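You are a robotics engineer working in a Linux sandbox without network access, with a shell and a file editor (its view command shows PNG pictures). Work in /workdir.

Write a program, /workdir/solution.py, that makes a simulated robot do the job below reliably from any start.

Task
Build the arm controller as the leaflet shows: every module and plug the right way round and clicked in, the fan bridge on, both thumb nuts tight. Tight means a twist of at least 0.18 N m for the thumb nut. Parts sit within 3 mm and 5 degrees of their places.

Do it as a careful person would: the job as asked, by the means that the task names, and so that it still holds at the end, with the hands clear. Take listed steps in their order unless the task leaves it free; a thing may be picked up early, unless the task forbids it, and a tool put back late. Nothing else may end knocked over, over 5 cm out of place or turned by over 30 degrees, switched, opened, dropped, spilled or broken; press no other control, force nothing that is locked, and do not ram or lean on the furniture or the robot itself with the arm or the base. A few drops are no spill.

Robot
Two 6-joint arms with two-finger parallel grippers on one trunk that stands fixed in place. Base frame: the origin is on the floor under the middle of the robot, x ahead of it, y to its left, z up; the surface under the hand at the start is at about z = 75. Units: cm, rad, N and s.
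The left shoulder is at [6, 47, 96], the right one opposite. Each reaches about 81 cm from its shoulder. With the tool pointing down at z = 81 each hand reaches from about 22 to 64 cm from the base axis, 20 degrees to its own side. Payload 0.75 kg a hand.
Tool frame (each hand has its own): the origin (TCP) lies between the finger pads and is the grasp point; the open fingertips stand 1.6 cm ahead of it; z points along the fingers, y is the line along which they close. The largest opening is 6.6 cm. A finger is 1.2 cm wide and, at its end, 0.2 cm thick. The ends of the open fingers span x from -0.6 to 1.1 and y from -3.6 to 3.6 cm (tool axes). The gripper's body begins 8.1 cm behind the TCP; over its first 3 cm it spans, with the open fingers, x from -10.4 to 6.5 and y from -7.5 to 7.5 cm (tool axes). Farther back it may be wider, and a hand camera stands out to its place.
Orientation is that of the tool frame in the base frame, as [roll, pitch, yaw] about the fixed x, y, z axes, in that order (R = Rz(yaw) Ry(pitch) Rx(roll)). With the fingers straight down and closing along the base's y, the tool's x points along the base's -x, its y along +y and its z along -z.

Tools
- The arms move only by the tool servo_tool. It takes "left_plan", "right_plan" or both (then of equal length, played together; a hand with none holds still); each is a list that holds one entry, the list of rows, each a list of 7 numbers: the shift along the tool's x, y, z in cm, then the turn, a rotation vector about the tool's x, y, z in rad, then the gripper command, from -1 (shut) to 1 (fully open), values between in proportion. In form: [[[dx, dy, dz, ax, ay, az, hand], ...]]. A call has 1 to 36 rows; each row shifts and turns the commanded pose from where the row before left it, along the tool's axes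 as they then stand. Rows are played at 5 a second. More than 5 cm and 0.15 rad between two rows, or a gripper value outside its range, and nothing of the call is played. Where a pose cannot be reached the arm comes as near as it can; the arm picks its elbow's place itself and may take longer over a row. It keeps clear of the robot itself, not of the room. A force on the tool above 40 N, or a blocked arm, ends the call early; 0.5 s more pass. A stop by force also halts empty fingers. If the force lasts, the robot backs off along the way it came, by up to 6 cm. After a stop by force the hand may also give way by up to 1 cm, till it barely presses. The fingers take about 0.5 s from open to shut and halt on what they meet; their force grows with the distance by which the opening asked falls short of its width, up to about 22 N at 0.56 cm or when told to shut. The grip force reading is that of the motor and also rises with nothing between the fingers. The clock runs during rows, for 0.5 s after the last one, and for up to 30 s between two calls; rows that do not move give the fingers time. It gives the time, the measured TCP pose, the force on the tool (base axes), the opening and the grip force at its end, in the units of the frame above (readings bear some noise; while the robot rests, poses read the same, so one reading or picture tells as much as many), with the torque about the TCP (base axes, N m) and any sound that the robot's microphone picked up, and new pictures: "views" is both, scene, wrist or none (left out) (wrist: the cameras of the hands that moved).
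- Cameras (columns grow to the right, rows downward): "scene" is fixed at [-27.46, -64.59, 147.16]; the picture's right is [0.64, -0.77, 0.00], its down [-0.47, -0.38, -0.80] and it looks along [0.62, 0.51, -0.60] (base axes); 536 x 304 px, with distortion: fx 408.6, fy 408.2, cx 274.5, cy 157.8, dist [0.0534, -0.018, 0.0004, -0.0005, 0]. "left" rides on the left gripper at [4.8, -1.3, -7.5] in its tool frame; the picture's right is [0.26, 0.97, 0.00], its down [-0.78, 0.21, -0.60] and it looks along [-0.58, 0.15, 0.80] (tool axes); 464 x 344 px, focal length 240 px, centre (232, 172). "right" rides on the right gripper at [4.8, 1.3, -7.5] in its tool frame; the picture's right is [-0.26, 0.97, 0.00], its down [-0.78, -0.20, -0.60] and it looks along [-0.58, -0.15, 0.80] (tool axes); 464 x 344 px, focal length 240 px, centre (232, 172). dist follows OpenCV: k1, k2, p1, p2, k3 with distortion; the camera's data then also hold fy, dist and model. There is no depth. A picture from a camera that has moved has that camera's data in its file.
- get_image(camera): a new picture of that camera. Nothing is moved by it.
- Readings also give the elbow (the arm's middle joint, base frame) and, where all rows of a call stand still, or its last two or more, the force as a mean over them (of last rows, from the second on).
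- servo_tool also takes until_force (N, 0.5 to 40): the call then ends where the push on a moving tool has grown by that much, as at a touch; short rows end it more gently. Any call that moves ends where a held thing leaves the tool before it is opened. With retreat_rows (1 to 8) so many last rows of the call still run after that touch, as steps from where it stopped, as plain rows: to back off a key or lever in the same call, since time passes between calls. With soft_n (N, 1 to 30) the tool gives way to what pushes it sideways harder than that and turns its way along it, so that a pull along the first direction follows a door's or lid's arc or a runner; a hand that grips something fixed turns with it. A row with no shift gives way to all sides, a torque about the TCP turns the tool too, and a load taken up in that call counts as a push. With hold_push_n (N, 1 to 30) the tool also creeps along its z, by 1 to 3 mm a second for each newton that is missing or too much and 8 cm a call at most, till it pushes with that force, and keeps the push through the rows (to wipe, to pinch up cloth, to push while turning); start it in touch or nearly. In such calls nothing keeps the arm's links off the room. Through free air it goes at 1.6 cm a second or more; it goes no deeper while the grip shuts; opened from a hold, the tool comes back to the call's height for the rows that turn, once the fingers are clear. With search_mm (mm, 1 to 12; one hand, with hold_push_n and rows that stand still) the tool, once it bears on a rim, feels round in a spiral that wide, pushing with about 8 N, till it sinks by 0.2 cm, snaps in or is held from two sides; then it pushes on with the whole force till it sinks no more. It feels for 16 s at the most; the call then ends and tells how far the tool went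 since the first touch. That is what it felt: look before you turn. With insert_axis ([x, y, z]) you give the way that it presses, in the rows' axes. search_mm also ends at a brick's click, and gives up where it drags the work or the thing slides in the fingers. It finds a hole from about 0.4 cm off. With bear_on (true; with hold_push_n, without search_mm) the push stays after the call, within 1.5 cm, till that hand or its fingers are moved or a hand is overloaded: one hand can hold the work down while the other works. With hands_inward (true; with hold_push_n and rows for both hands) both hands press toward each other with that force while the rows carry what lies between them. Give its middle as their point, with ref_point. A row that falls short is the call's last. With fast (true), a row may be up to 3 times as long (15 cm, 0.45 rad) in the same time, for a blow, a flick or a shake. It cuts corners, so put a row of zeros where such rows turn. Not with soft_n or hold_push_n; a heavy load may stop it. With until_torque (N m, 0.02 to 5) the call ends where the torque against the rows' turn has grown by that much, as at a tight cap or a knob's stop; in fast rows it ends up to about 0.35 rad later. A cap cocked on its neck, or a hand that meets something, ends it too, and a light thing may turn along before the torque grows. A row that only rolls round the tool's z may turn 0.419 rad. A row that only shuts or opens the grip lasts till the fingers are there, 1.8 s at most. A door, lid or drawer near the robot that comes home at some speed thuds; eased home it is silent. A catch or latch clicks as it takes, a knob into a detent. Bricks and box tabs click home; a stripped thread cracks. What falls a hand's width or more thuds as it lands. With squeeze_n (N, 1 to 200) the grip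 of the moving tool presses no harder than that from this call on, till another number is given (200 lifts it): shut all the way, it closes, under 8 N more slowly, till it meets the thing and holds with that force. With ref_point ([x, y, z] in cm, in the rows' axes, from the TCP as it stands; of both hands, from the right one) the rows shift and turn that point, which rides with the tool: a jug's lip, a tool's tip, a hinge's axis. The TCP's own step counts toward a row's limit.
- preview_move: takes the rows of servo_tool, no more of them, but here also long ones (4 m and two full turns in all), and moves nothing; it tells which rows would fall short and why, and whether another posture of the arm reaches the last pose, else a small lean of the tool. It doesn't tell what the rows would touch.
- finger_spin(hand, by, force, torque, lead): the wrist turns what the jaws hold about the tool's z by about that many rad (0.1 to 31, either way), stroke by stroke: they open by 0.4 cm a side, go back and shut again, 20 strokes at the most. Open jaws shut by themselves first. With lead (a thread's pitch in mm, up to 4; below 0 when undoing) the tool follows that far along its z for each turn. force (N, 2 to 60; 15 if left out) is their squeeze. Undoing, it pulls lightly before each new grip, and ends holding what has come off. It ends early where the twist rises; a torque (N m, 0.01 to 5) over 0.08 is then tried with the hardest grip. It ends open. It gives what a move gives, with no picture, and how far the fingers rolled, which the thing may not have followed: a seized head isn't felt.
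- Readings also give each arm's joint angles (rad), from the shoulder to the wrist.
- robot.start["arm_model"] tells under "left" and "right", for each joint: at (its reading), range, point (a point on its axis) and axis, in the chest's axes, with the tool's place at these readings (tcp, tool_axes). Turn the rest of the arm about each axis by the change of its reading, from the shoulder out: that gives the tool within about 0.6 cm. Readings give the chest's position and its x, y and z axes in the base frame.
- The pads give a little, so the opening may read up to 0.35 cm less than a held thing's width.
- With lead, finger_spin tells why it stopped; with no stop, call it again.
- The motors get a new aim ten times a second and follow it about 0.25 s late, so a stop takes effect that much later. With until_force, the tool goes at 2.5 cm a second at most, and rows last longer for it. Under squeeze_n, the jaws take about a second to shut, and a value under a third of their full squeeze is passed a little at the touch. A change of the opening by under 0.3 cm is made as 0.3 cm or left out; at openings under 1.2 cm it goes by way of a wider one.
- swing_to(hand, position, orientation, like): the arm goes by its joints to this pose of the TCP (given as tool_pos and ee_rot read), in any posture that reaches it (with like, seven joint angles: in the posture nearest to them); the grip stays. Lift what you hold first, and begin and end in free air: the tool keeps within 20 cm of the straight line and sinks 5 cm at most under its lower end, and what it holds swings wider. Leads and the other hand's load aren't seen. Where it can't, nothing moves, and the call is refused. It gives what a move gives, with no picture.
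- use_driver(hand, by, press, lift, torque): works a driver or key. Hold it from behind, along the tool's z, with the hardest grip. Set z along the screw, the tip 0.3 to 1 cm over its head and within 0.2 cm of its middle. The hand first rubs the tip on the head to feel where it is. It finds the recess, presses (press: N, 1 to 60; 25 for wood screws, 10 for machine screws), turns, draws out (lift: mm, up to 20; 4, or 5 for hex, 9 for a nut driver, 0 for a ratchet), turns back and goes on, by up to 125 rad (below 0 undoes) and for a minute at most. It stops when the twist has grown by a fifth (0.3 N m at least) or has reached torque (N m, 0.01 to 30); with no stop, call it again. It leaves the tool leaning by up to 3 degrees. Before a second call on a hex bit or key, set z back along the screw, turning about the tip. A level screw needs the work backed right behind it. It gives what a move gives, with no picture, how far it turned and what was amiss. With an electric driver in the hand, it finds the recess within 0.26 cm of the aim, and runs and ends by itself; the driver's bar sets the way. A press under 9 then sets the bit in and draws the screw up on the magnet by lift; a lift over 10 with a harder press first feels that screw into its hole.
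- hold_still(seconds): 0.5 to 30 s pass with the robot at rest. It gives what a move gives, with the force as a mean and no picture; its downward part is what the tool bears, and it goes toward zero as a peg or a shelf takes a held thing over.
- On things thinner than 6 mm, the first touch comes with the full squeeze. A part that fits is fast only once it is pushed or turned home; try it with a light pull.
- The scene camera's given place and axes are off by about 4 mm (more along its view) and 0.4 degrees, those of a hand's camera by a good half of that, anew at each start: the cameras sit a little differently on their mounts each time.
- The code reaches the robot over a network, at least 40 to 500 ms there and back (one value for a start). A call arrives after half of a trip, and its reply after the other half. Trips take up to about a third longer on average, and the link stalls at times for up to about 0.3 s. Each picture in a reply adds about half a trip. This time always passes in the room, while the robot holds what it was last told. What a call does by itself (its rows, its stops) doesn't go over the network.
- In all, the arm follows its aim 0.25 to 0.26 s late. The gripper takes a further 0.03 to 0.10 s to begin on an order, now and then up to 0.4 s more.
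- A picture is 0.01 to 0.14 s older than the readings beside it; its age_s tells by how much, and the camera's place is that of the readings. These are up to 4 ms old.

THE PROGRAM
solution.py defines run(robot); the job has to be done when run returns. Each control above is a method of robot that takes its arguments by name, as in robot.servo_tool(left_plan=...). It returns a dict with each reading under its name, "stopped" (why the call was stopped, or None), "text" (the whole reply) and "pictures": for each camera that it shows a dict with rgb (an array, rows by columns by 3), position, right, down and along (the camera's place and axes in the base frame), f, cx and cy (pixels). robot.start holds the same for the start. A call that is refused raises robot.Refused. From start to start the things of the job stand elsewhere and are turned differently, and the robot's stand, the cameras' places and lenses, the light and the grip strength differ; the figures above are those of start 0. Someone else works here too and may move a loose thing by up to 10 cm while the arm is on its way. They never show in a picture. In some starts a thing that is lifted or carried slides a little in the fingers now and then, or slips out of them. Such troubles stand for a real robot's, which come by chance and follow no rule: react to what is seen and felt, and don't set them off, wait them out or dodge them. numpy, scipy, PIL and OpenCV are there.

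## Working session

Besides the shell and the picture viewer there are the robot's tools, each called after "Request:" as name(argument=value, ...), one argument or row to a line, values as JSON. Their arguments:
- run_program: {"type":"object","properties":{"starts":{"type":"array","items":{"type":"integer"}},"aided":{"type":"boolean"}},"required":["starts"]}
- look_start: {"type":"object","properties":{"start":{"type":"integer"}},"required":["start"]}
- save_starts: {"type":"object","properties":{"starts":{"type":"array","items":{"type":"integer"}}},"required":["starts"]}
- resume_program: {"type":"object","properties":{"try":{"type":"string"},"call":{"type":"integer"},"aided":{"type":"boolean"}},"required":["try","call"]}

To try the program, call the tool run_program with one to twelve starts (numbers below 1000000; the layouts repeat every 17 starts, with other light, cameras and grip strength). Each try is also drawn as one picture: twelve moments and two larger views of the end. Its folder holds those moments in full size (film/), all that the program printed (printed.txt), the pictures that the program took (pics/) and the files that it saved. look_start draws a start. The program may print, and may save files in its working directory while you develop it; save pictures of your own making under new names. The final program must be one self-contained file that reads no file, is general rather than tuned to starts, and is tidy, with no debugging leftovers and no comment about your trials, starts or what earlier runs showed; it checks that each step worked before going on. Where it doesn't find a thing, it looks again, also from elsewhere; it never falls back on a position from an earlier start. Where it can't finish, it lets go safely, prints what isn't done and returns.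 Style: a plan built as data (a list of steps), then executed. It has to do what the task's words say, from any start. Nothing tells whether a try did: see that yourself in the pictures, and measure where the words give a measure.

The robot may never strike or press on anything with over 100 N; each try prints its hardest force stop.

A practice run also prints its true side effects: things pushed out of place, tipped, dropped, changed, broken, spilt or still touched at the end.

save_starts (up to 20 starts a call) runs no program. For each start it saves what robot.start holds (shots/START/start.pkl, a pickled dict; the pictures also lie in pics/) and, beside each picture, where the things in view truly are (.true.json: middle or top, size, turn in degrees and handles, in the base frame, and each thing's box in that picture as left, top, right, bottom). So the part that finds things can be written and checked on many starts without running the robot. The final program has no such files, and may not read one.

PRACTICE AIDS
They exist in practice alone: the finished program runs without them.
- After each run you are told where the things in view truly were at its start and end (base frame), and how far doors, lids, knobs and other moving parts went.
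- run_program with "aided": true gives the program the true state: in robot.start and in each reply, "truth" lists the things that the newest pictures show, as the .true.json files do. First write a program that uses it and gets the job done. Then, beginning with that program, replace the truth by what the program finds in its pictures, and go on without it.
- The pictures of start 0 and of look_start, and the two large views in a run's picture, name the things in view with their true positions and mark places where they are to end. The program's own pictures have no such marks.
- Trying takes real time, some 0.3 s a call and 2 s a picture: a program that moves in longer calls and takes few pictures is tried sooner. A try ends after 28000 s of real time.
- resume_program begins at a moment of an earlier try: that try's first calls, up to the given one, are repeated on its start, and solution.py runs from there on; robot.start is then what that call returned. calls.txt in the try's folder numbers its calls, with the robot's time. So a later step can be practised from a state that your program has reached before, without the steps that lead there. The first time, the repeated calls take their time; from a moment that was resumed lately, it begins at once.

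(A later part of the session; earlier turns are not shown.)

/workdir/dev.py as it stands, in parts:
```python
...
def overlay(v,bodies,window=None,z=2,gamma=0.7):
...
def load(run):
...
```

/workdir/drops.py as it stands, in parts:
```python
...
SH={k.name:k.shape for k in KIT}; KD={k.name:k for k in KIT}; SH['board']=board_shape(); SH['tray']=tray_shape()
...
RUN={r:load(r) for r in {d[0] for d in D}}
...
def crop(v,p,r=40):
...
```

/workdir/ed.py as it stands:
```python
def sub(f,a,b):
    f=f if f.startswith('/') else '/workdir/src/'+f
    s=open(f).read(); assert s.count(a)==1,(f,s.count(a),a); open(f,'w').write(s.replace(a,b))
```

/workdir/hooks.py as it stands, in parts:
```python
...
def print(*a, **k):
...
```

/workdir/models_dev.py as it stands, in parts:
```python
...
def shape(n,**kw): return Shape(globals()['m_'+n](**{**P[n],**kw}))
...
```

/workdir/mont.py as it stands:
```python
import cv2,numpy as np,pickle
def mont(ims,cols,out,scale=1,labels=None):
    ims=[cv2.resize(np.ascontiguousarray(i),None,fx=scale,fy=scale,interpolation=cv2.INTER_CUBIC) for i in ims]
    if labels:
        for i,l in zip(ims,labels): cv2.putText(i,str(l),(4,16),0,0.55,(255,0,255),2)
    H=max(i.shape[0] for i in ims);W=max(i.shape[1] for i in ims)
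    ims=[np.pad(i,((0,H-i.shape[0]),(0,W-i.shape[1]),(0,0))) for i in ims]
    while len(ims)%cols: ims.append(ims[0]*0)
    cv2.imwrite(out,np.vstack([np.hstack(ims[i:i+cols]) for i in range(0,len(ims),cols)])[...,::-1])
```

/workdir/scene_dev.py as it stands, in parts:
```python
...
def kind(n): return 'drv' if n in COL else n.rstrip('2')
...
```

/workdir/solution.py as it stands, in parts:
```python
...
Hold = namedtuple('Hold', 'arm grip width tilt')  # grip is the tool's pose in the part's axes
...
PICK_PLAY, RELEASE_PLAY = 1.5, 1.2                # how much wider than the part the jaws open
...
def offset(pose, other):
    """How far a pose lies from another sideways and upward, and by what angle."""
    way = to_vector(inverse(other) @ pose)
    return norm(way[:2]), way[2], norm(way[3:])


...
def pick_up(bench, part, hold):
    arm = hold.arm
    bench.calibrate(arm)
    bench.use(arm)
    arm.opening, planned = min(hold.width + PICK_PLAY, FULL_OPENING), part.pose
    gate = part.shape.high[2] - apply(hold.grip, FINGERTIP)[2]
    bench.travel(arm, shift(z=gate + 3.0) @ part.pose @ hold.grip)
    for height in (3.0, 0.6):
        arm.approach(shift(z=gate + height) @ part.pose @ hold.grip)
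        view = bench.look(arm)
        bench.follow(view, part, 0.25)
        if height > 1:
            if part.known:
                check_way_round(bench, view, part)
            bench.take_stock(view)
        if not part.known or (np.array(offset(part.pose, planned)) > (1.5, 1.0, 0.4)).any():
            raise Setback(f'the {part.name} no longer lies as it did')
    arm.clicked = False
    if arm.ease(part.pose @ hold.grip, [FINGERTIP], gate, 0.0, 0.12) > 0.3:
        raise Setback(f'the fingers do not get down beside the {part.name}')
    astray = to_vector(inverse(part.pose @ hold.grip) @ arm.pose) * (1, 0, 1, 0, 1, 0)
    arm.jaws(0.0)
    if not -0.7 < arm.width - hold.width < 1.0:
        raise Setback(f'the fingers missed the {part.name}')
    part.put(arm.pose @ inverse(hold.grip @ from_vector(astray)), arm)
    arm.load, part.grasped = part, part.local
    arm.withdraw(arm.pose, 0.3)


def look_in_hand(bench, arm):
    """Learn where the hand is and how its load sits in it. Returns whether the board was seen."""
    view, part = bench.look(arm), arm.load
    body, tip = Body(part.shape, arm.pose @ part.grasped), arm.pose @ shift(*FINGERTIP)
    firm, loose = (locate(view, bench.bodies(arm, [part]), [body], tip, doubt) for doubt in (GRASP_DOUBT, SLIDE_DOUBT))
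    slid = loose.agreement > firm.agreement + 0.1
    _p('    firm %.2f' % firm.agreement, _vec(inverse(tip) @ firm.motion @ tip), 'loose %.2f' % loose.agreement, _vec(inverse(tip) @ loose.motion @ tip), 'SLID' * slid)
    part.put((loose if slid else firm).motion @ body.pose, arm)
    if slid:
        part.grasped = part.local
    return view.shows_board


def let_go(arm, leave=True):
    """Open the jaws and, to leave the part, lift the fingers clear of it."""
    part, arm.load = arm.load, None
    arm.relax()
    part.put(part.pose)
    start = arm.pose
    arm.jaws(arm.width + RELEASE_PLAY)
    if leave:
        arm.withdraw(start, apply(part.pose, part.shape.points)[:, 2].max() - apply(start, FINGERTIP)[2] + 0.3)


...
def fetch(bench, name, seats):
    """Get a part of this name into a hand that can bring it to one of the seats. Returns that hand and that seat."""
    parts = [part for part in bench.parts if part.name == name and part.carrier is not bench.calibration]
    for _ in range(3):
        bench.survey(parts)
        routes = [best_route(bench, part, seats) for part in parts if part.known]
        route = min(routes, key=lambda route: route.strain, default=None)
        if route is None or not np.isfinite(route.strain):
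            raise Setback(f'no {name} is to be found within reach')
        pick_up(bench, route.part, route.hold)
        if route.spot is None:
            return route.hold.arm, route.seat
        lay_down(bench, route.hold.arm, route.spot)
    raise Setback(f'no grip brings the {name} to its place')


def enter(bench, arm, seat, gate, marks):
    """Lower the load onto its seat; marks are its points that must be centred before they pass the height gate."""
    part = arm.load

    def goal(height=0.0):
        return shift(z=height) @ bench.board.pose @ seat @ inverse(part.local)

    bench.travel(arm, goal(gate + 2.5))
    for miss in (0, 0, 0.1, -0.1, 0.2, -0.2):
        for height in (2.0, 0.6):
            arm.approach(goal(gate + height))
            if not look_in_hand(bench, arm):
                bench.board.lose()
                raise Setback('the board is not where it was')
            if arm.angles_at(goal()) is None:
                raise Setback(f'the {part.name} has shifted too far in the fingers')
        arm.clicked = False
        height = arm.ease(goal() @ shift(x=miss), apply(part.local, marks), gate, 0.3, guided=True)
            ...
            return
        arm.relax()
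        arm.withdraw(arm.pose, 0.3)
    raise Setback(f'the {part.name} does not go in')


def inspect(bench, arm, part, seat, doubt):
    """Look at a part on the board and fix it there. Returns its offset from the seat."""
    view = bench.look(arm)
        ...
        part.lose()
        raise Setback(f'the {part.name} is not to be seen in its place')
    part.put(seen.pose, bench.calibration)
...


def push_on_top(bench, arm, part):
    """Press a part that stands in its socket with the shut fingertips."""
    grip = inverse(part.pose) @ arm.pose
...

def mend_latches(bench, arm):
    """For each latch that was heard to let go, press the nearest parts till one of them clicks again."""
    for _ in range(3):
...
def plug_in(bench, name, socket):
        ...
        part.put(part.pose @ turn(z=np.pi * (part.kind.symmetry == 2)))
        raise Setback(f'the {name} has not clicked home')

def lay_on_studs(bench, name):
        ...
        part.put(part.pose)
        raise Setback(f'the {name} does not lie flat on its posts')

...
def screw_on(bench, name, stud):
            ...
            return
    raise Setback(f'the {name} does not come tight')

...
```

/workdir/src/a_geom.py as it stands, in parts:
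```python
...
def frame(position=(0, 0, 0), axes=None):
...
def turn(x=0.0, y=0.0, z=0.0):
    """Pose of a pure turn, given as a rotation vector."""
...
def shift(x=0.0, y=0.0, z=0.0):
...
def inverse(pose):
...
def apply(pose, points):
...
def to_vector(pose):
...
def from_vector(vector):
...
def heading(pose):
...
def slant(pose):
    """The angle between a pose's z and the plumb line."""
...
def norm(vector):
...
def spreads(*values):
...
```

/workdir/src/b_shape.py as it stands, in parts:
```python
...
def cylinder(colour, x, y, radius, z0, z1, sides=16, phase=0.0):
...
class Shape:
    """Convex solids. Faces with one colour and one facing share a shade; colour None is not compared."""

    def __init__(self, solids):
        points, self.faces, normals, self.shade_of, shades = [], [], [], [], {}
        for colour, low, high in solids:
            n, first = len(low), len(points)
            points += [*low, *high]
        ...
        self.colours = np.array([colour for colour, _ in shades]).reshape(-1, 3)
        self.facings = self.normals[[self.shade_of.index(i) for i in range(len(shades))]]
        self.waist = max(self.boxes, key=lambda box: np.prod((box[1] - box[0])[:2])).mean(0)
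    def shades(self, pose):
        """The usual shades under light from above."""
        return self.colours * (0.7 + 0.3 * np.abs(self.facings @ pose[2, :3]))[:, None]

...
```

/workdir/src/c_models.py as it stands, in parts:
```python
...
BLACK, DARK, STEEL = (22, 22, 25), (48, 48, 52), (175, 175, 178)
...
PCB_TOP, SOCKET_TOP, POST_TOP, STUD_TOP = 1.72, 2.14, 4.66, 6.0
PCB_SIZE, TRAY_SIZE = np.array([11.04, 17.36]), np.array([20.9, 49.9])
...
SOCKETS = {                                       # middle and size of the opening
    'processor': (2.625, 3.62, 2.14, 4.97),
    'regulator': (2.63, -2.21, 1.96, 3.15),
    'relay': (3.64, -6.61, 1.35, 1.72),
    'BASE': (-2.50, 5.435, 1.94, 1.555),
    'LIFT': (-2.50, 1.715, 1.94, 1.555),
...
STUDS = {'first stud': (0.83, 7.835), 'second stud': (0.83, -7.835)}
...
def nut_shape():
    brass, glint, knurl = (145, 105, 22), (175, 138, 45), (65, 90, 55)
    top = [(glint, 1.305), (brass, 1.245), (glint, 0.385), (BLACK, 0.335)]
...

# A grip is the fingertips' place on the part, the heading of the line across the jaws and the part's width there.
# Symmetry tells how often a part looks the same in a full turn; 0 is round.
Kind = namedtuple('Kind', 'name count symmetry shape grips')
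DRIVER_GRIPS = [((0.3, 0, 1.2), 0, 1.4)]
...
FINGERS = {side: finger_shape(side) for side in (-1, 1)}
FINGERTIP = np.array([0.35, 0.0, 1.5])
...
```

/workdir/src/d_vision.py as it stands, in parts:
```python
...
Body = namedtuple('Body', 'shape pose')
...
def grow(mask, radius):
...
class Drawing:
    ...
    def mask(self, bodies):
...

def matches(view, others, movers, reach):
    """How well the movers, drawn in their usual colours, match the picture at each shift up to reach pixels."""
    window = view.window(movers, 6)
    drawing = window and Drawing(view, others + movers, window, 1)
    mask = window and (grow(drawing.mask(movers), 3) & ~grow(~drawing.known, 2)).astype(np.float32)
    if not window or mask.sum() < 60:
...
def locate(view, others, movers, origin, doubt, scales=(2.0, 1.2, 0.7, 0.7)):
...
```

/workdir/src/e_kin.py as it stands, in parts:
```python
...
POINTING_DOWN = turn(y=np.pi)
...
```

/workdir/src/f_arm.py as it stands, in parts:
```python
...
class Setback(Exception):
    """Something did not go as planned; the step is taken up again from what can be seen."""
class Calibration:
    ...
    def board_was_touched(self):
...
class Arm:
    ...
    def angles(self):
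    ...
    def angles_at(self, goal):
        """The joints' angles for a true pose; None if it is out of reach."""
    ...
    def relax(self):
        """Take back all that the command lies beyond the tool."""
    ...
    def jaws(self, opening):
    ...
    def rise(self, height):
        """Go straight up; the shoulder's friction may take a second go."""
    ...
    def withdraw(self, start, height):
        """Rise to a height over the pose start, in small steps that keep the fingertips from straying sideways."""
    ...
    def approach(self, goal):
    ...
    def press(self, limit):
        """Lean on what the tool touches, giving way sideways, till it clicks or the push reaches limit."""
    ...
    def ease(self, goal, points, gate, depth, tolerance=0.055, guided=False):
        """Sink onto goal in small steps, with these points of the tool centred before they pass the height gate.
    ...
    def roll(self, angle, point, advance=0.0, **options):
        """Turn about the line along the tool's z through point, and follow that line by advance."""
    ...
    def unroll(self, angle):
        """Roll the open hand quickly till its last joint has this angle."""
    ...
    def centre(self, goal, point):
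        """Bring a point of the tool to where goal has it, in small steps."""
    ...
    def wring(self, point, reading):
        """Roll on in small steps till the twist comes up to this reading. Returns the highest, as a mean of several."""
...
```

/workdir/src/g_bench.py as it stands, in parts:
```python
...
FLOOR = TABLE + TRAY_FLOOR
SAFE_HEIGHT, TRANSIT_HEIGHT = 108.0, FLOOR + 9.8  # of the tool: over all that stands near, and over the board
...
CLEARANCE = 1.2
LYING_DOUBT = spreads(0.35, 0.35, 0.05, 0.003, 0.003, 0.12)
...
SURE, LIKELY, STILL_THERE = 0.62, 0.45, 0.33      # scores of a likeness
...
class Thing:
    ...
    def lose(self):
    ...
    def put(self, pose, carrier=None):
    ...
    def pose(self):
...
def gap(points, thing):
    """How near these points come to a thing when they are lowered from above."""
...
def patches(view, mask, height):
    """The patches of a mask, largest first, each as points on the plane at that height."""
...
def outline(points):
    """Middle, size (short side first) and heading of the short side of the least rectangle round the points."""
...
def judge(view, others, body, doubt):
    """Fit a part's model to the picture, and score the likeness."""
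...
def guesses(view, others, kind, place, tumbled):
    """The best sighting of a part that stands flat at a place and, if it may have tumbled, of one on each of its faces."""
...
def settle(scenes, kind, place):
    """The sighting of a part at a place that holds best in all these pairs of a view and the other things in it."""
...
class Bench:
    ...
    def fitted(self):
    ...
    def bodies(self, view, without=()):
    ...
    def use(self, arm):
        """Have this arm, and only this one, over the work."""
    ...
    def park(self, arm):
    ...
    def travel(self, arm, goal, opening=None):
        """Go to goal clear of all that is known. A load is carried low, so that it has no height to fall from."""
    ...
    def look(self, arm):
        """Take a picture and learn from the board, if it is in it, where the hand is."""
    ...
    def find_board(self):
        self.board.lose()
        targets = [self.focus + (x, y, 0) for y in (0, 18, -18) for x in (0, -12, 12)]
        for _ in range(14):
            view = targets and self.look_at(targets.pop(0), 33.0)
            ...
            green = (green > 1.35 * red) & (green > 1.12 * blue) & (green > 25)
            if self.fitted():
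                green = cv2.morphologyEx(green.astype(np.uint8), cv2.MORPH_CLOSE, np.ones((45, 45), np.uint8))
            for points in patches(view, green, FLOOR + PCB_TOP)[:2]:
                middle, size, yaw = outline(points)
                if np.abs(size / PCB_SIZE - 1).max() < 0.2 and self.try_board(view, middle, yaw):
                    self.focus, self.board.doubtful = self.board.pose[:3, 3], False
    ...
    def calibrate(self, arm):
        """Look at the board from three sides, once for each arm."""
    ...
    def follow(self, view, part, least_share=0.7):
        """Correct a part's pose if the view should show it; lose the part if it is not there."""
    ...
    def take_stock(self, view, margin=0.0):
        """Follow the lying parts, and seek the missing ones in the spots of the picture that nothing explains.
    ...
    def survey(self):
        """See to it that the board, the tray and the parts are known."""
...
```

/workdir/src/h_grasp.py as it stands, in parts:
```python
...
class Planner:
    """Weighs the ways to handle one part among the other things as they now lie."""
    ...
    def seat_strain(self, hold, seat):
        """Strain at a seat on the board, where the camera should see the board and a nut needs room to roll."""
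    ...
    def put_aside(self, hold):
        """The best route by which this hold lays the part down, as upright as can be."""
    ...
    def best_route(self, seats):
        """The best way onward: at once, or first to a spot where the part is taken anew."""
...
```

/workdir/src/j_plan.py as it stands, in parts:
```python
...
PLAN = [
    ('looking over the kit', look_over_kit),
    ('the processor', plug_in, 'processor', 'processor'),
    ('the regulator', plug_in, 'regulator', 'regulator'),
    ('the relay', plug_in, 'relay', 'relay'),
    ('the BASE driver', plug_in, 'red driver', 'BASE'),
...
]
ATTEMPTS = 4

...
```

```bash
cd /workdir && python3 - <<'E'
from ed import sub
G='g_bench.py'
sub(G,'''        self.board.lose()
        targets = [self.focus + (x, y, 0) for y in (0, 18, -18) for x in (0, -12, 12)]
''','''        earlier = [(self.focus[:2], PCB_SIZE, heading(self.board.pose))] if self.board.known else []
        self.board.lose()
        targets = [self.focus + (x, y, 0) for y in (0, 18, -18) for x in (0, -12, 12)]
''')
sub(G,'''            if self.fitted():
                green = cv2.morphologyEx(green.astype(np.uint8), cv2.MORPH_CLOSE, np.ones((45, 45), np.uint8))
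            for points in patches(view, green, FLOOR + PCB_TOP)[:2]:
                middle, size, yaw = outline(points)
''','''            for middle, size, yaw in earlier + [outline(points) for points in patches(view, green, FLOOR + PCB_TOP)[:2]]:
''')
E
cat > src/i_steps.py <<'E'


# ---------------------------------------------------------------- handling a part

GRASP_DOUBTS = [spreads(0.06, 0.05, 0.04, 0.012, 0.01, 0.02),             # as it was taken,
                spreads(0.25, 0.05, 0.3, 0.012, 0.015, 0.02),             # slid in the fingers,
                spreads(0.3, 0.08, 0.3, 0.02, 0.2, 0.03)]                 # and swung round between them
NUT_DOUBT = spreads(0.04, 0.04, 0.2, 0.01, 0.01, 0.001)
SOCKET_DEPTH, NUT_START, NUT_HOME = 0.6, 5.57, 5.04
GRIP_PUSH, FINGERTIP_PUSH = 25.0, 36.0
ROLL_LIMIT = 2.7
AIMED_TWIST, TIGHT_TWIST = 0.29, 0.25             # N m as read, with the wrist's own friction of about 0.04


def offset(pose, other):
    """How far a pose lies from another sideways and upward, and by what angle."""
    way = to_vector(inverse(other) @ pose)
    return norm(way[:2]), way[2], norm(way[3:])


def check_way_round(bench, view, part):
    """Try an upright part's model turned the other ways round, and keep what fits best."""
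    if part.kind.symmetry and part.upright:
        others = bench.bodies(view, [part])
        poses = [part.pose @ turn(z=quarter * np.pi / 2) for quarter in range(4 // part.kind.symmetry)]
        part.put(max((judge(view, others, Body(part.shape, pose), LYING_DOUBT) for pose in poses), key=lambda seen: seen.score).pose)


def take_hold(bench, part, hold):
    """Shut the fingers on a part. Returns False if it turns out not to lie as was thought."""
    arm, planned = hold.arm, part.pose
    bench.calibrate(arm)
    bench.use(arm)
    gate = part.top - apply(part.pose @ hold.grip, FINGERTIP)[2]
    bench.travel(arm, shift(z=gate + 3.0) @ part.pose @ hold.grip, hold.width + PICK_PLAY)
    for height in (3.0, 0.6):
        arm.approach(shift(z=gate + height) @ part.pose @ hold.grip)
        view = bench.look(arm)
        bench.follow(view, part, 0.25)
        if height > 1:
            if part.known:
                check_way_round(bench, view, part)
            bench.take_stock(view)
        if not part.known or part.doubtful or (np.abs(offset(part.pose, planned)) > (1.5, 1.5, 0.4)).any():
            return False
    arm.clicked = False
    if arm.ease(part.pose @ hold.grip, [FINGERTIP], gate, 0.0, 0.12) > 0.3:
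        part.doubtful = True
        raise Setback(f'the fingers do not get down beside the {part.name}')
    astray = to_vector(inverse(part.pose @ hold.grip) @ arm.pose) * (1, 0, 1, 0, 1, 0)
    arm.jaws(0.0)
    if not -0.7 < arm.width - hold.width < 1.0:
        part.doubtful = True
        arm.jaws(hold.width + PICK_PLAY)
        raise Setback(f'the fingers missed the {part.name}')
    part.put(arm.pose @ inverse(hold.grip @ from_vector(astray)), arm)
    arm.load, part.grasped = part, part.local
    return True


def look_in_hand(bench, arm):
    """Learn where the hand is and how its load sits in it. Returns whether the board was seen."""
    view, part = bench.look(arm), arm.load
    body, tip = Body(part.shape, arm.pose @ part.grasped), arm.pose @ shift(*FINGERTIP)
    fits = [locate(view, bench.bodies(view, [part]), [body], tip, doubt) for doubt in GRASP_DOUBTS]
    choice = np.argmax([fit.agreement - 0.1 * i for i, fit in enumerate(fits)])
    part.put(fits[choice].motion @ body.pose, arm)
    if choice:
        part.grasped = part.local
    return view.shows_board


def let_go(arm, leave=True):
    """Open the jaws and, to leave the part, lift the fingers clear of it."""
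    part, arm.load = arm.load, None
    arm.relax()
    if part.carrier is arm:
        part.put(part.pose)
    start = arm.pose
    arm.jaws(arm.width + RELEASE_PLAY)
    if leave:
        arm.withdraw(start, part.top - apply(start, FINGERTIP)[2] + 0.3)


def lay_down(bench, arm, spot):
    part = arm.load
    bench.travel(arm, shift(z=CLEARANCE) @ spot @ inverse(part.local))
    look_in_hand(bench, arm)
    arm.clicked = False
    arm.ease(spot @ inverse(part.local), [apply(part.local, part.shape.middle)], 0.3, 0.5, 0.2)
    let_go(arm)
    if slant(spot) < 0.1 and slant(part.pose) < 0.1:
        part.put(shift(*part.pose[:2, 3], apply(spot, part.shape.points)[:, 2].min()) @ turn(z=heading(part.pose)))
    else:
        part.doubtful = True


def fetch(bench, name, seats):
    """Get a part of this name into a hand that can bring it to one of the seats. Returns that hand and that seat."""
    for _ in range(10):
        bench.survey()
        routes = [Planner(bench, part).best_route(seats) for part in bench.parts if part.name == name and part.lying]
        route = min(routes, key=lambda route: route.strain, default=None)
        if route is None or not np.isfinite(route.strain):
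            raise Setback(f'no {name} is to be found within reach')
        if take_hold(bench, route.part, route.hold):
            arm = route.hold.arm
            arm.withdraw(arm.pose, 0.6)
            if route.spot is None:
                return arm, route.seat
            lay_down(bench, arm, route.spot)
    raise Setback(f'no grip brings the {name} to its place')


def enter(bench, arm, seat, gate, marks):
    """Lower the load onto its seat; marks are its points that must be centred before they pass the height gate."""
    part = arm.load

    def goal(height=0.0):
        return shift(z=height) @ bench.board.pose @ seat @ inverse(part.local)

    bench.travel(arm, goal(gate + 1.5))
    for miss in (0, 0, 0.15, -0.15):
        for height in (1.5, 0.6):
            arm.approach(goal(gate + height))
            if not look_in_hand(bench, arm):
                bench.board.doubtful = True
                raise Setback('the board is not where it was')
            if arm.angles_at(goal()) is None:
                raise Setback(f'the {part.name} has shifted too far in the fingers')
        arm.clicked = False
        height = arm.ease(goal() @ shift(x=miss), apply(part.local, marks), gate, 0.3, guided=True)
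        bench.calibration.board_was_touched()
        if height < gate - 0.2 or arm.clicked:
            return
        arm.relax()
        arm.withdraw(arm.pose, 0.3)
    raise Setback(f'the {part.name} does not go in')


def inspect(bench, arm, part, seat, doubt):
    """Look at a part on the board and fix it there. Returns its offset from the seat."""
    view = bench.look(arm)
    seen = judge(view, bench.bodies(view, [part]), Body(part.shape, bench.board.pose @ seat), doubt)
    if seen.score < STILL_THERE:
        part.lose()
        raise Setback(f'the {part.name} is not to be seen in its place')
    part.put(seen.pose, bench.calibration)
    return offset(part.local, seat)


def push_on_top(bench, arm, part):
    """Press a part that stands in its socket with the shut fingertips."""
    grip = inverse(part.pose) @ arm.pose
    point = (*part.kind.grips[0][0][:2], part.shape.high[2])
    goal = part.pose @ frame(point, grip[:3, :3]) @ shift(*-FINGERTIP)
    arm.rise(goal[2, 3] + 2.0 - arm.pose[2, 3])
    arm.jaws(0.0)
    arm.approach(shift(z=2.0) @ goal)
    bench.look(arm)
    arm.approach(shift(z=0.6) @ goal)
    arm.clicked = False
    arm.ease(goal, [FINGERTIP], 0.0, 0.6, 0.1)
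    arm.press(FINGERTIP_PUSH)
    arm.relax()
    arm.withdraw(arm.pose, 0.4)
    bench.calibration.board_was_touched()
    return arm.clicked


def mend_latches(bench, arm):
    """For each latch that was heard to let go, press the nearest parts till one of them clicks again."""
    for _ in range(3):
        if arm.pops:
            place = arm.pops.pop()
            near = [part for part in bench.fitted() if gap(place[None], part) < 4]
            any(push_on_top(bench, arm, part) for part in sorted(near, key=lambda part: gap(place[None], part)))


# ---------------------------------------------------------------- the steps

def look_over_kit(bench):
    bench.survey()


def plug_in(bench, name, socket):
    x, y, size_x, size_y = SOCKETS[socket]
    arm, seat = fetch(bench, name, [shift(x, y, PCB_TOP)])
    part = arm.load
    enter(bench, arm, seat, SOCKET_DEPTH, [(0, -size_y / 2, 0), (0, size_y / 2, 0)])
    arm.press(GRIP_PUSH)
    let_go(arm)
    arm.rise(2.0)
    doubt = spreads(0.05, 0.05, 0.3, 0.03, 0.03, 0.03)
    aside, up, angle = inspect(bench, arm, part, seat, doubt)
    clicked = arm.clicked
    if not clicked or up > 0.25:
        clicked |= push_on_top(bench, arm, part)
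        arm.rise(2.0)
        aside, up, angle = inspect(bench, arm, part, seat, doubt)
    mend_latches(bench, arm)
    if not clicked or aside > 0.25 or up > 0.25 or angle > 0.09:
        part.put(part.pose @ turn(z=np.pi * (part.kind.symmetry == 2)))
        raise Setback(f'the {name} has not clicked home')


def lay_on_studs(bench, name):
    studs = np.array(list(STUDS.values()))
    arm, seat = fetch(bench, name, [shift(*studs.mean(0), POST_TOP)])
    part = arm.load
    enter(bench, arm, seat, STUD_TOP - POST_TOP, np.c_[studs - studs.mean(0), (0, 0)])
    let_go(arm)
    arm.rise(3.0)
    aside, up, angle = inspect(bench, arm, part, seat, spreads(0.15, 0.15, 0.4, 0.03, 0.03, 0.02))
    if aside > 0.25 or up > 0.3 or angle > 0.05:
        part.put(part.pose)
        raise Setback(f'the {name} does not lie flat on its posts')


def hold_nut_on_stud(bench, name, stud):
    """Take hold of the nut that is on a stud already, or else set one on it. Returns the hand."""
    seats = [shift(*stud, NUT_START) @ turn(z=yaw) for yaw in np.arange(8) * np.pi / 4]
    for _ in range(3):
        for nut in bench.fitted():
            if nut.name == name and offset(nut.local, seats[0])[0] < 1:
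                bench.survey()
                planner = Planner(bench, nut)
                hold = min(planner.holds, key=lambda hold: planner.seat_strain(hold, nut.local))
                if take_hold(bench, nut, hold):
                    return hold.arm
    arm, seat = fetch(bench, name, seats)
    nut = arm.load
    enter(bench, arm, seat, STUD_TOP - NUT_START, [(0, 0, 0)])
    arm.clicked = False
    arm.press(10.0)
    if offset(inverse(bench.board.pose) @ nut.pose, seat)[1] < NUT_HOME - NUT_START + 0.1:
        nut.doubtful = True
        arm.relax()
        arm.withdraw(arm.pose, 1.0)
        raise Setback(f'the {name} drops down the stud, and so is the wrong way up')
    return arm


def take_nut_anew(bench, arm, stud):
    """Let go, roll the hand back and take the nut on the tool's axis. Returns that axis' place in the hand."""
    nut = arm.load
    let_go(arm, leave=False)
    arm.unroll(-ROLL_LIMIT)
    bench.calibration.board_was_touched()
    inspect(bench, arm, nut, shift(*stud, np.clip(nut.local[2, 3], NUT_HOME, NUT_START)), NUT_DOUBT)
    goal = nut.pose @ shift(*nut.kind.grips[0][0]) @ turn(z=heading(inverse(nut.pose) @ arm.pose @ POINTING_DOWN))
    arm.centre(goal @ POINTING_DOWN @ shift(z=-FINGERTIP[2]), (0, 0, FINGERTIP[2]))
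    arm.load = nut
    arm.jaws(0.0)
    return (inverse(arm.pose) @ nut.pose)[:3, 3]


def screw_on(bench, name, stud):
    arm = hold_nut_on_stud(bench, name, STUDS[stud])
    nut = arm.load
    axis = nut.local[:3, 3]
    nut.put(bench.board.pose @ shift(*STUDS[stud], NUT_START), bench.calibration)
    for stroke in range(14):
        if stroke < 2 or nut.local[2, 3] > NUT_START - 0.1:
            arm.clicked = False
            arm.press(10.0)
        stopped = arm.roll(ROLL_LIMIT - arm.angles[5], axis, until_torque=0.14)
        axis = take_nut_anew(bench, arm, STUDS[stud])
        if stopped and nut.local[2, 3] < NUT_HOME + 0.25 and arm.wring(axis, AIMED_TWIST) >= TIGHT_TWIST:
            let_go(arm)
            arm.rise(2.0)
            inspect(bench, arm, nut, shift(*STUDS[stud], NUT_HOME), NUT_DOUBT)
            return
    raise Setback(f'the {name} does not come tight')
E
python3 - <<'E'
s=open('/workdir/src/j_plan.py').read()
s=s[:s.index('ATTEMPTS = 4')]+'''ATTEMPTS = 6


def free_hands(bench):
    """Lay down or let go what a hand still holds, and lift the hand clear."""
    for arm in bench.arms:
        part = arm.load
        if part and arm.width < 0.4:
            arm.load = None
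            if part.carrier is arm:
                part.lose()
        elif part and part.carrier is arm:
            arm.relax()
            route = Planner(bench, part).put_aside(Hold(arm, inverse(part.local), arm.width))
            if route.spot is None:
                raise Setback(f'there is no room to lay the {part.name} down')
            lay_down(bench, arm, route.spot)
        elif part:
            let_go(arm)
        if not arm.parked:
            arm.relax()
            arm.rise(TRANSIT_HEIGHT - arm.pose[2, 3])


def draw_back(bench):
    for arm in bench.arms:
        bench.park(arm)


def carry_out(bench, action, arguments):
    for attempt in range(ATTEMPTS):
        try:
            if attempt or any(arm.load for arm in bench.arms):
                free_hands(bench)
            action(bench, *arguments)
            return True
        except Setback as setback:
            print(f'setback: {setback}')
    return False


def run(robot):
    bench = Bench(robot)
    to_do = list(PLAN)
    while to_do and carry_out(bench, to_do[0][1], to_do[0][2:]):
        to_do.pop(0)
    if not carry_out(bench, draw_back, ()):
        to_do.append(('drawing the hands back',))
    print('not done: ' + ', '.join(step[0] for step in to_do) if to_do else 'the controller is built')
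'''
open('/workdir/src/j_plan.py','w').write(s)
E
cat > t9.py <<'E'
from drops import *
from mont import mont
import sys
def others_of(v): return [Body(SH[n],p) for n,p in v.d['things'][:2]]+[Body(FINGERS[s],v.d['tool']@shift(y=s*v.d['w']/2)) for s in (-1,1)]
if __name__=='__main__':
  ims=[];lab=[]
  for j,(run,i,n,m) in enumerate(D):
    V=[RUN[run][i+k] for k in (0,1,2)]; p=place(V[0],m); pl=np.r_[p[:2],75.0 if j==1 else 75.4]
    t=time.process_time(); b=settle([(v,others_of(v)) for v in V],KD[n],pl)
    print(j,n[:9],'score %.2f'%b.score,'up',b.pose[2,:3],'d',(10*(apply(b.pose,SH[n].middle)-p)).round(1),'low %.1f'%(10*(apply(b.pose,SH[n].points)[:,2].min()-pl[2])),'%.1fs'%(time.process_time()-t))
    for v in V[1:]: ims.append(overlay(v,[Body(SH[n],b.pose)],crop(v,p,32),2)); lab.append(f'{j}')
  mont(ims,12,'v/a.png',1,lab)
E
export OMP_NUM_THREADS=1; python3 t9.py
```

```text
0 processor score 0.80 up [0. 0. 1.] d [-0.7 -0.2  1. ] low 0.5 7.6s
1 regulator score 0.63 up [0. 0. 1.] d [ 0.2 -0.6 -0.6] low -0.1 5.7s
2 relay score 0.76 up [ 0. -0.  1.] d [-6.6 -0.9  2.4] low -1.4 3.5s
3 red drive score 0.83 up [-1.    0.01 -0.08] d [-0.2  0.3  0.2] low 0.2 4.2s
4 yellow dr score 0.78 up [-0.    0.01  1.  ] d [0.1 0.6 0.9] low 0.9 3.6s
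5 white dri score 0.65 up [-0.99 -0.07 -0.11] d [-4.1  0.4  1.9] low -0.7 5.1s
6 terminal  score 0.79 up [-0.01  0.02 -1.  ] d [ 0.1 -0.1  0.2] low -0.0 4.4s
7 thumb nut score -0.26 up [-1.    0.01  0.02] d [5.7 6.9 6.3] low 0.2 4.1s
8 thumb nut score 0.85 up [-0.  0.  1.] d [-0.1  0.5 -0.2] low -0.0 2.9s
9 processor score 0.77 up [0. 0. 1.] d [0.2 0.4 1. ] low 0.5 7.1s
10 regulator score 0.63 up [-0.98  0.01  0.18] d [-1.3 -0.3 -0.2] low -0.6 6.4s
11 relay score 0.07 up [-0.01  1.   -0.01] d [-0.2 -0.7  0.5] low 0.5 2.4s
12 red drive score 0.69 up [ 0.04  0.99 -0.14] d [-0.4  0.7 -0.4] low -0.6 6.6s
13 yellow dr score 0.49 up [ 0.07 -0.98 -0.17] d [-2.6 -1.5  1. ] low 0.6 5.4s
14 terminal  score 0.46 up [-0.08  0.03 -1.  ] d [-1.5  3.8 -0.9] low -1.7 5.1s
15 thumb nut score 0.73 up [0. 0. 1.] d [-0.5 -2.9 -0.1] low 0.1 4.8s
16 thumb nut score 0.83 up [-0.02 -0.02  1.  ] d [ 1.  -0.3 -0.3] low -0.3 3.9s
17 thumb nut score 0.35 up [-1.   -0.   -0.02] d [-0.1 -0.3 -0.5] low -0.7 4.8s
```

View /workdir/v/a.png

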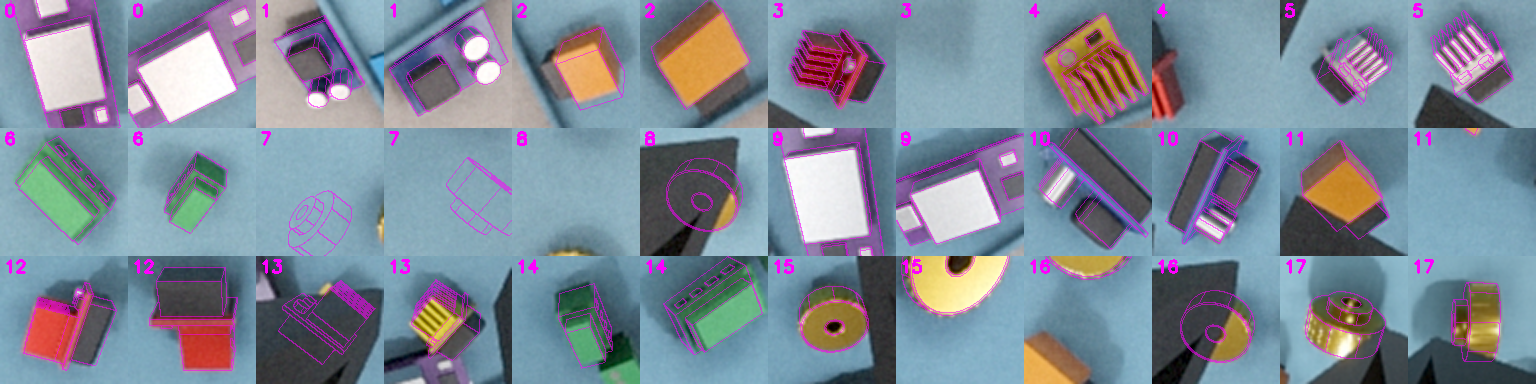

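```bash
cd /workdir && export OMP_NUM_THREADS=1 && python3 - <<'E'
from ed import sub
B='b_shape.py'
sub(B,'''    """Convex solids. Faces with one colour and one facing share a shade; colour None is not compared."""

    def __init__(self, solids):''','''    """Convex solids. Faces with one colour and one facing share a shade; colour None is not compared.

    Sheen is the colour that a polished thing takes on where it faces sideways.
    """

    def __init__(self, solids, sheen=None):''')
sub(B,'''        self.facings =''','''        self.side_colours = np.minimum(self.colours, sheen) if sheen else 0.7 * self.colours
        self.facings =''')
sub(B,'''        return self.colours * (0.7 + 0.3 * np.abs(self.facings @ pose[2, :3]))[:, None]''',
'''        return self.side_colours + (self.colours - self.side_colours) * np.abs(self.facings @ pose[2, :3])[:, None]''')
s=open('src/c_models.py').read()
a=s.index('    brass, glint, knurl'); b=s.index('\n\n# A grip is')
s=s[:a]+'''    top = [((175, 138, 45), 1.305), ((145, 105, 22), 1.245), ((175, 138, 46), 0.385), (BLACK, 0.335)]
    return Shape([cylinder((165, 130, 55), 0, 0, 1.305, 0.42, 1.35, 32), cylinder((160, 125, 50), 0, 0, 0.75, 0, 0.42),
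                  cylinder(BLACK, 0, 0, 0.335, -0.003, 0)]
                 + [cylinder(colour, 0, 0, radius, 1.35, 1.353 + 0.003 * i, 32) for i, (colour, radius) in enumerate(top)],
                 sheen=(65, 90, 55))
'''+s[b:]
open('src/c_models.py','w').write(s)
V='d_vision.py'
sub(V,'''def matches(view, others, movers, reach):
    """How well the movers, drawn in their usual colours, match the picture at each shift up to reach pixels."""
    window = view.window(movers, 6)''','''def matches(view, others, movers, reach, halo=3):
    """How well the movers, drawn in their usual colours, match the picture at each shift up to reach pixels."""
    window = view.window(movers, halo + 3)''')
sub(V,'grow(drawing.mask(movers), 3)','grow(drawing.mask(movers), halo)')
E
sed -i "s/^VAR=.*/VAR={'new':SH['thumb nut']}/" t10.py; python3 t10.py
cat > t11.py <<'E'
from t9 import *
for j in eval(sys.argv[1]):
    run,i,n,m=D[j]; kind=KD[n]
    V=[RUN[run][i+k] for k in (0,1,2)]; p=place(V[0],m); pl=np.r_[p[:2],75.0 if j==1 else 75.4]; scenes=[(v,others_of(v)) for v in V]
    firsts=[seen for sc in scenes for seen in sorted(guesses(*sc,kind,pl,True),key=lambda s:-s.score)[:4]]; best={}
    for f in firsts:
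        S=[f]
        for v,O in scenes*2: S.append(judge(v,O,Body(kind.shape,S[-1].pose),S[-1].doubt+VIEW_DOUBT))
        S=S[-3:]; w=np.array([s.share for s in S]); w/=w.sum()
        r=[w@[s.score for s in S]]+[w@[matches(v,O,[Body(kind.shape,s.pose)],1,h).max() for s,(v,O) in zip(S,scenes)] for h in (3,8,14)]
        M=np.array([apply(s.pose,kind.shape.middle) for s in S]); r.append(10*np.ptp(M,axis=0).max())
        key=tuple(int(x) for x in np.rint(S[-1].pose[2,:3]))
        if key not in best or r[0]>best[key][0]: best[key]=r
    print(j,n,'  '.join('%s %s'%(''.join('-0+'[x+1] for x in k),np.array(r)) for k,r in sorted(best.items(),key=lambda kv:-kv[1][0])[:3]))
E
python3 t11.py "(0,1,2,3,4,5,6,8,9,10,12,13,14,15,16,17)"
```

```text
new lying 20 mean [0.71 0.77 0.04 0.74 0.26] min [0.28 0.64 0.55] maxoff 0.09
new hand 19 mean [0.6  0.75 0.04 0.68 0.53] min [0.31 0.45 0.49] maxoff 0.08
new stud 29 mean [0.69 0.69 0.03 0.69 0.37] min [0.63 0.61 0.63] maxoff 0.09
new far 14 mean [0.74 0.65 0.05 0.7  0.04] min [0.4  0.28 0.34] maxoff 0.11
0 processor 00+ [0.77 0.69 0.67 0.67 0.71]  -00 [0.43 0.41 0.36 0.33 1.76]  +00 [0.41 0.4  0.35 0.32 1.34]
1 regulator 00+ [0.6  0.38 0.32 0.28 0.78]  -00 [0.36 0.3  0.27 0.24 0.47]  0-0 [0.35 0.24 0.17 0.13 0.55]
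2 relay 00+ [0.74 0.65 0.56 0.4  1.86]  -00 [0.67 0.57 0.47 0.4  0.46]  0+0 [0.55 0.47 0.36 0.31 0.84]
3 red driver -00 [0.83 0.8  0.8  0.78 0.73]  0-0 [0.62 0.6  0.61 0.6  0.73]  +00 [0.6  0.6  0.62 0.61 0.35]
4 yellow driver 00+ [0.75 0.75 0.75 0.74 0.66]  +00 [0.46 0.38 0.37 0.37 0.39]  0-0 [0.36 0.31 0.33 0.34 1.26]
5 white driver -00 [0.65 0.58 0.58 0.57 0.55]  +00 [0.6  0.56 0.57 0.55 0.89]  00- [0.56 0.49 0.46 0.42 0.51]
6 terminal plug 00- [0.79 0.68 0.68 0.66 0.75]  00+ [0.6  0.63 0.63 0.61 0.77]  0+0 [0.54 0.55 0.55 0.53 0.46]
8 thumb nut 00- [0.83 0.85 0.84 0.81 0.34]  00+ [0.83 0.81 0.8  0.78 0.27]  -00 [0.38 0.37 0.35 0.32 0.67]
9 processor 00+ [0.74 0.63 0.62 0.64 0.19]  -00 [0.41 0.31 0.3  0.31 0.37]  +00 [0.32 0.41 0.36 0.32 1.58]
10 regulator -00 [0.63 0.54 0.54 0.53 0.67]  +00 [0.38 0.24 0.22 0.16 0.91]  00- [0.38 0.35 0.35 0.35 0.85]
12 red driver 0+0 [0.69 0.6  0.59 0.58 0.77]  +00 [0.54 0.45 0.42 0.42 1.2 ]  -00 [0.44 0.38 0.35 0.34 1.13]
13 yellow driver 0-0 [0.49 0.45 0.43 0.4  0.23]  -00 [0.34 0.32 0.3  0.28 0.69]  00- [0.29 0.29 0.26 0.32 1.21]
14 terminal plug 00- [0.46 0.29 0.23 0.19 2.24]  0-0 [0.32 0.31 0.25 0.21 2.48]  00+ [0.28 0.33 0.28 0.24 2.09]
15 thumb nut 00+ [0.69 0.57 0.56 0.53 0.46]  00- [0.67 0.64 0.62 0.61 0.66]  -00 [0.24 0.2  0.18 0.19 2.46]
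16 thumb nut 00+ [0.81 0.8  0.79 0.77 0.59]  00- [0.79 0.81 0.8  0.78 0.36]  -00 [0.45 0.44 0.42 0.4  1.29]
17 thumb nut -00 [0.58 0.55 0.55 0.52 0.32]  00+ [0.08 0.19 0.21 0.2  1.31]  00- [-0.01  0.16  0.16  0.16  2.59]
```

```bash
cd /workdir && export OMP_NUM_THREADS=1 && cat > t12.py <<'E'
from t9 import *
V=load('025_start6'); ims=[]; sc=[]
for k in range(71,78):
    v=V[k]; T=v.d['things']; ps=[p for n,p in T[11:] if p is not None]; p=min(ps,key=lambda p:norm((p-V[74].d['tool'])[:2,3]))
    ims.append(overlay(v,[],crop(v,apply(p,(0,0,.7)),44),2,1.0)); print(k,p[:3,3],v.d['tool'][:3,3])
for j in (7,8,15,16,17):
    run,i,n,m=D[j]; v=RUN[run][i]; ims.append(overlay(v,[],crop(v,place(v,m),22),4,1.0))
mont(ims,6,'v/a.png',1,list(map(str,range(len(ims)))))
E
python3 t12.py
```

```text
71 [36.19 -0.4  75.43] [31.38 34.8  96.45]
72 [38.5   0.94 75.4 ] [31.28  3.37 96.26]
73 [38.75  0.95 75.36] [38.4   1.16 80.81]
74 [38.74  0.99 75.33] [38.98  0.88 78.95]
75 [36.19 -0.25 75.42] [34.15 28.25 85.18]
76 [36.19 -0.25 75.42] [34.17 27.98 84.11]
77 [36.19 -0.25 75.42] [34.38 28.05 82.2 ]
```

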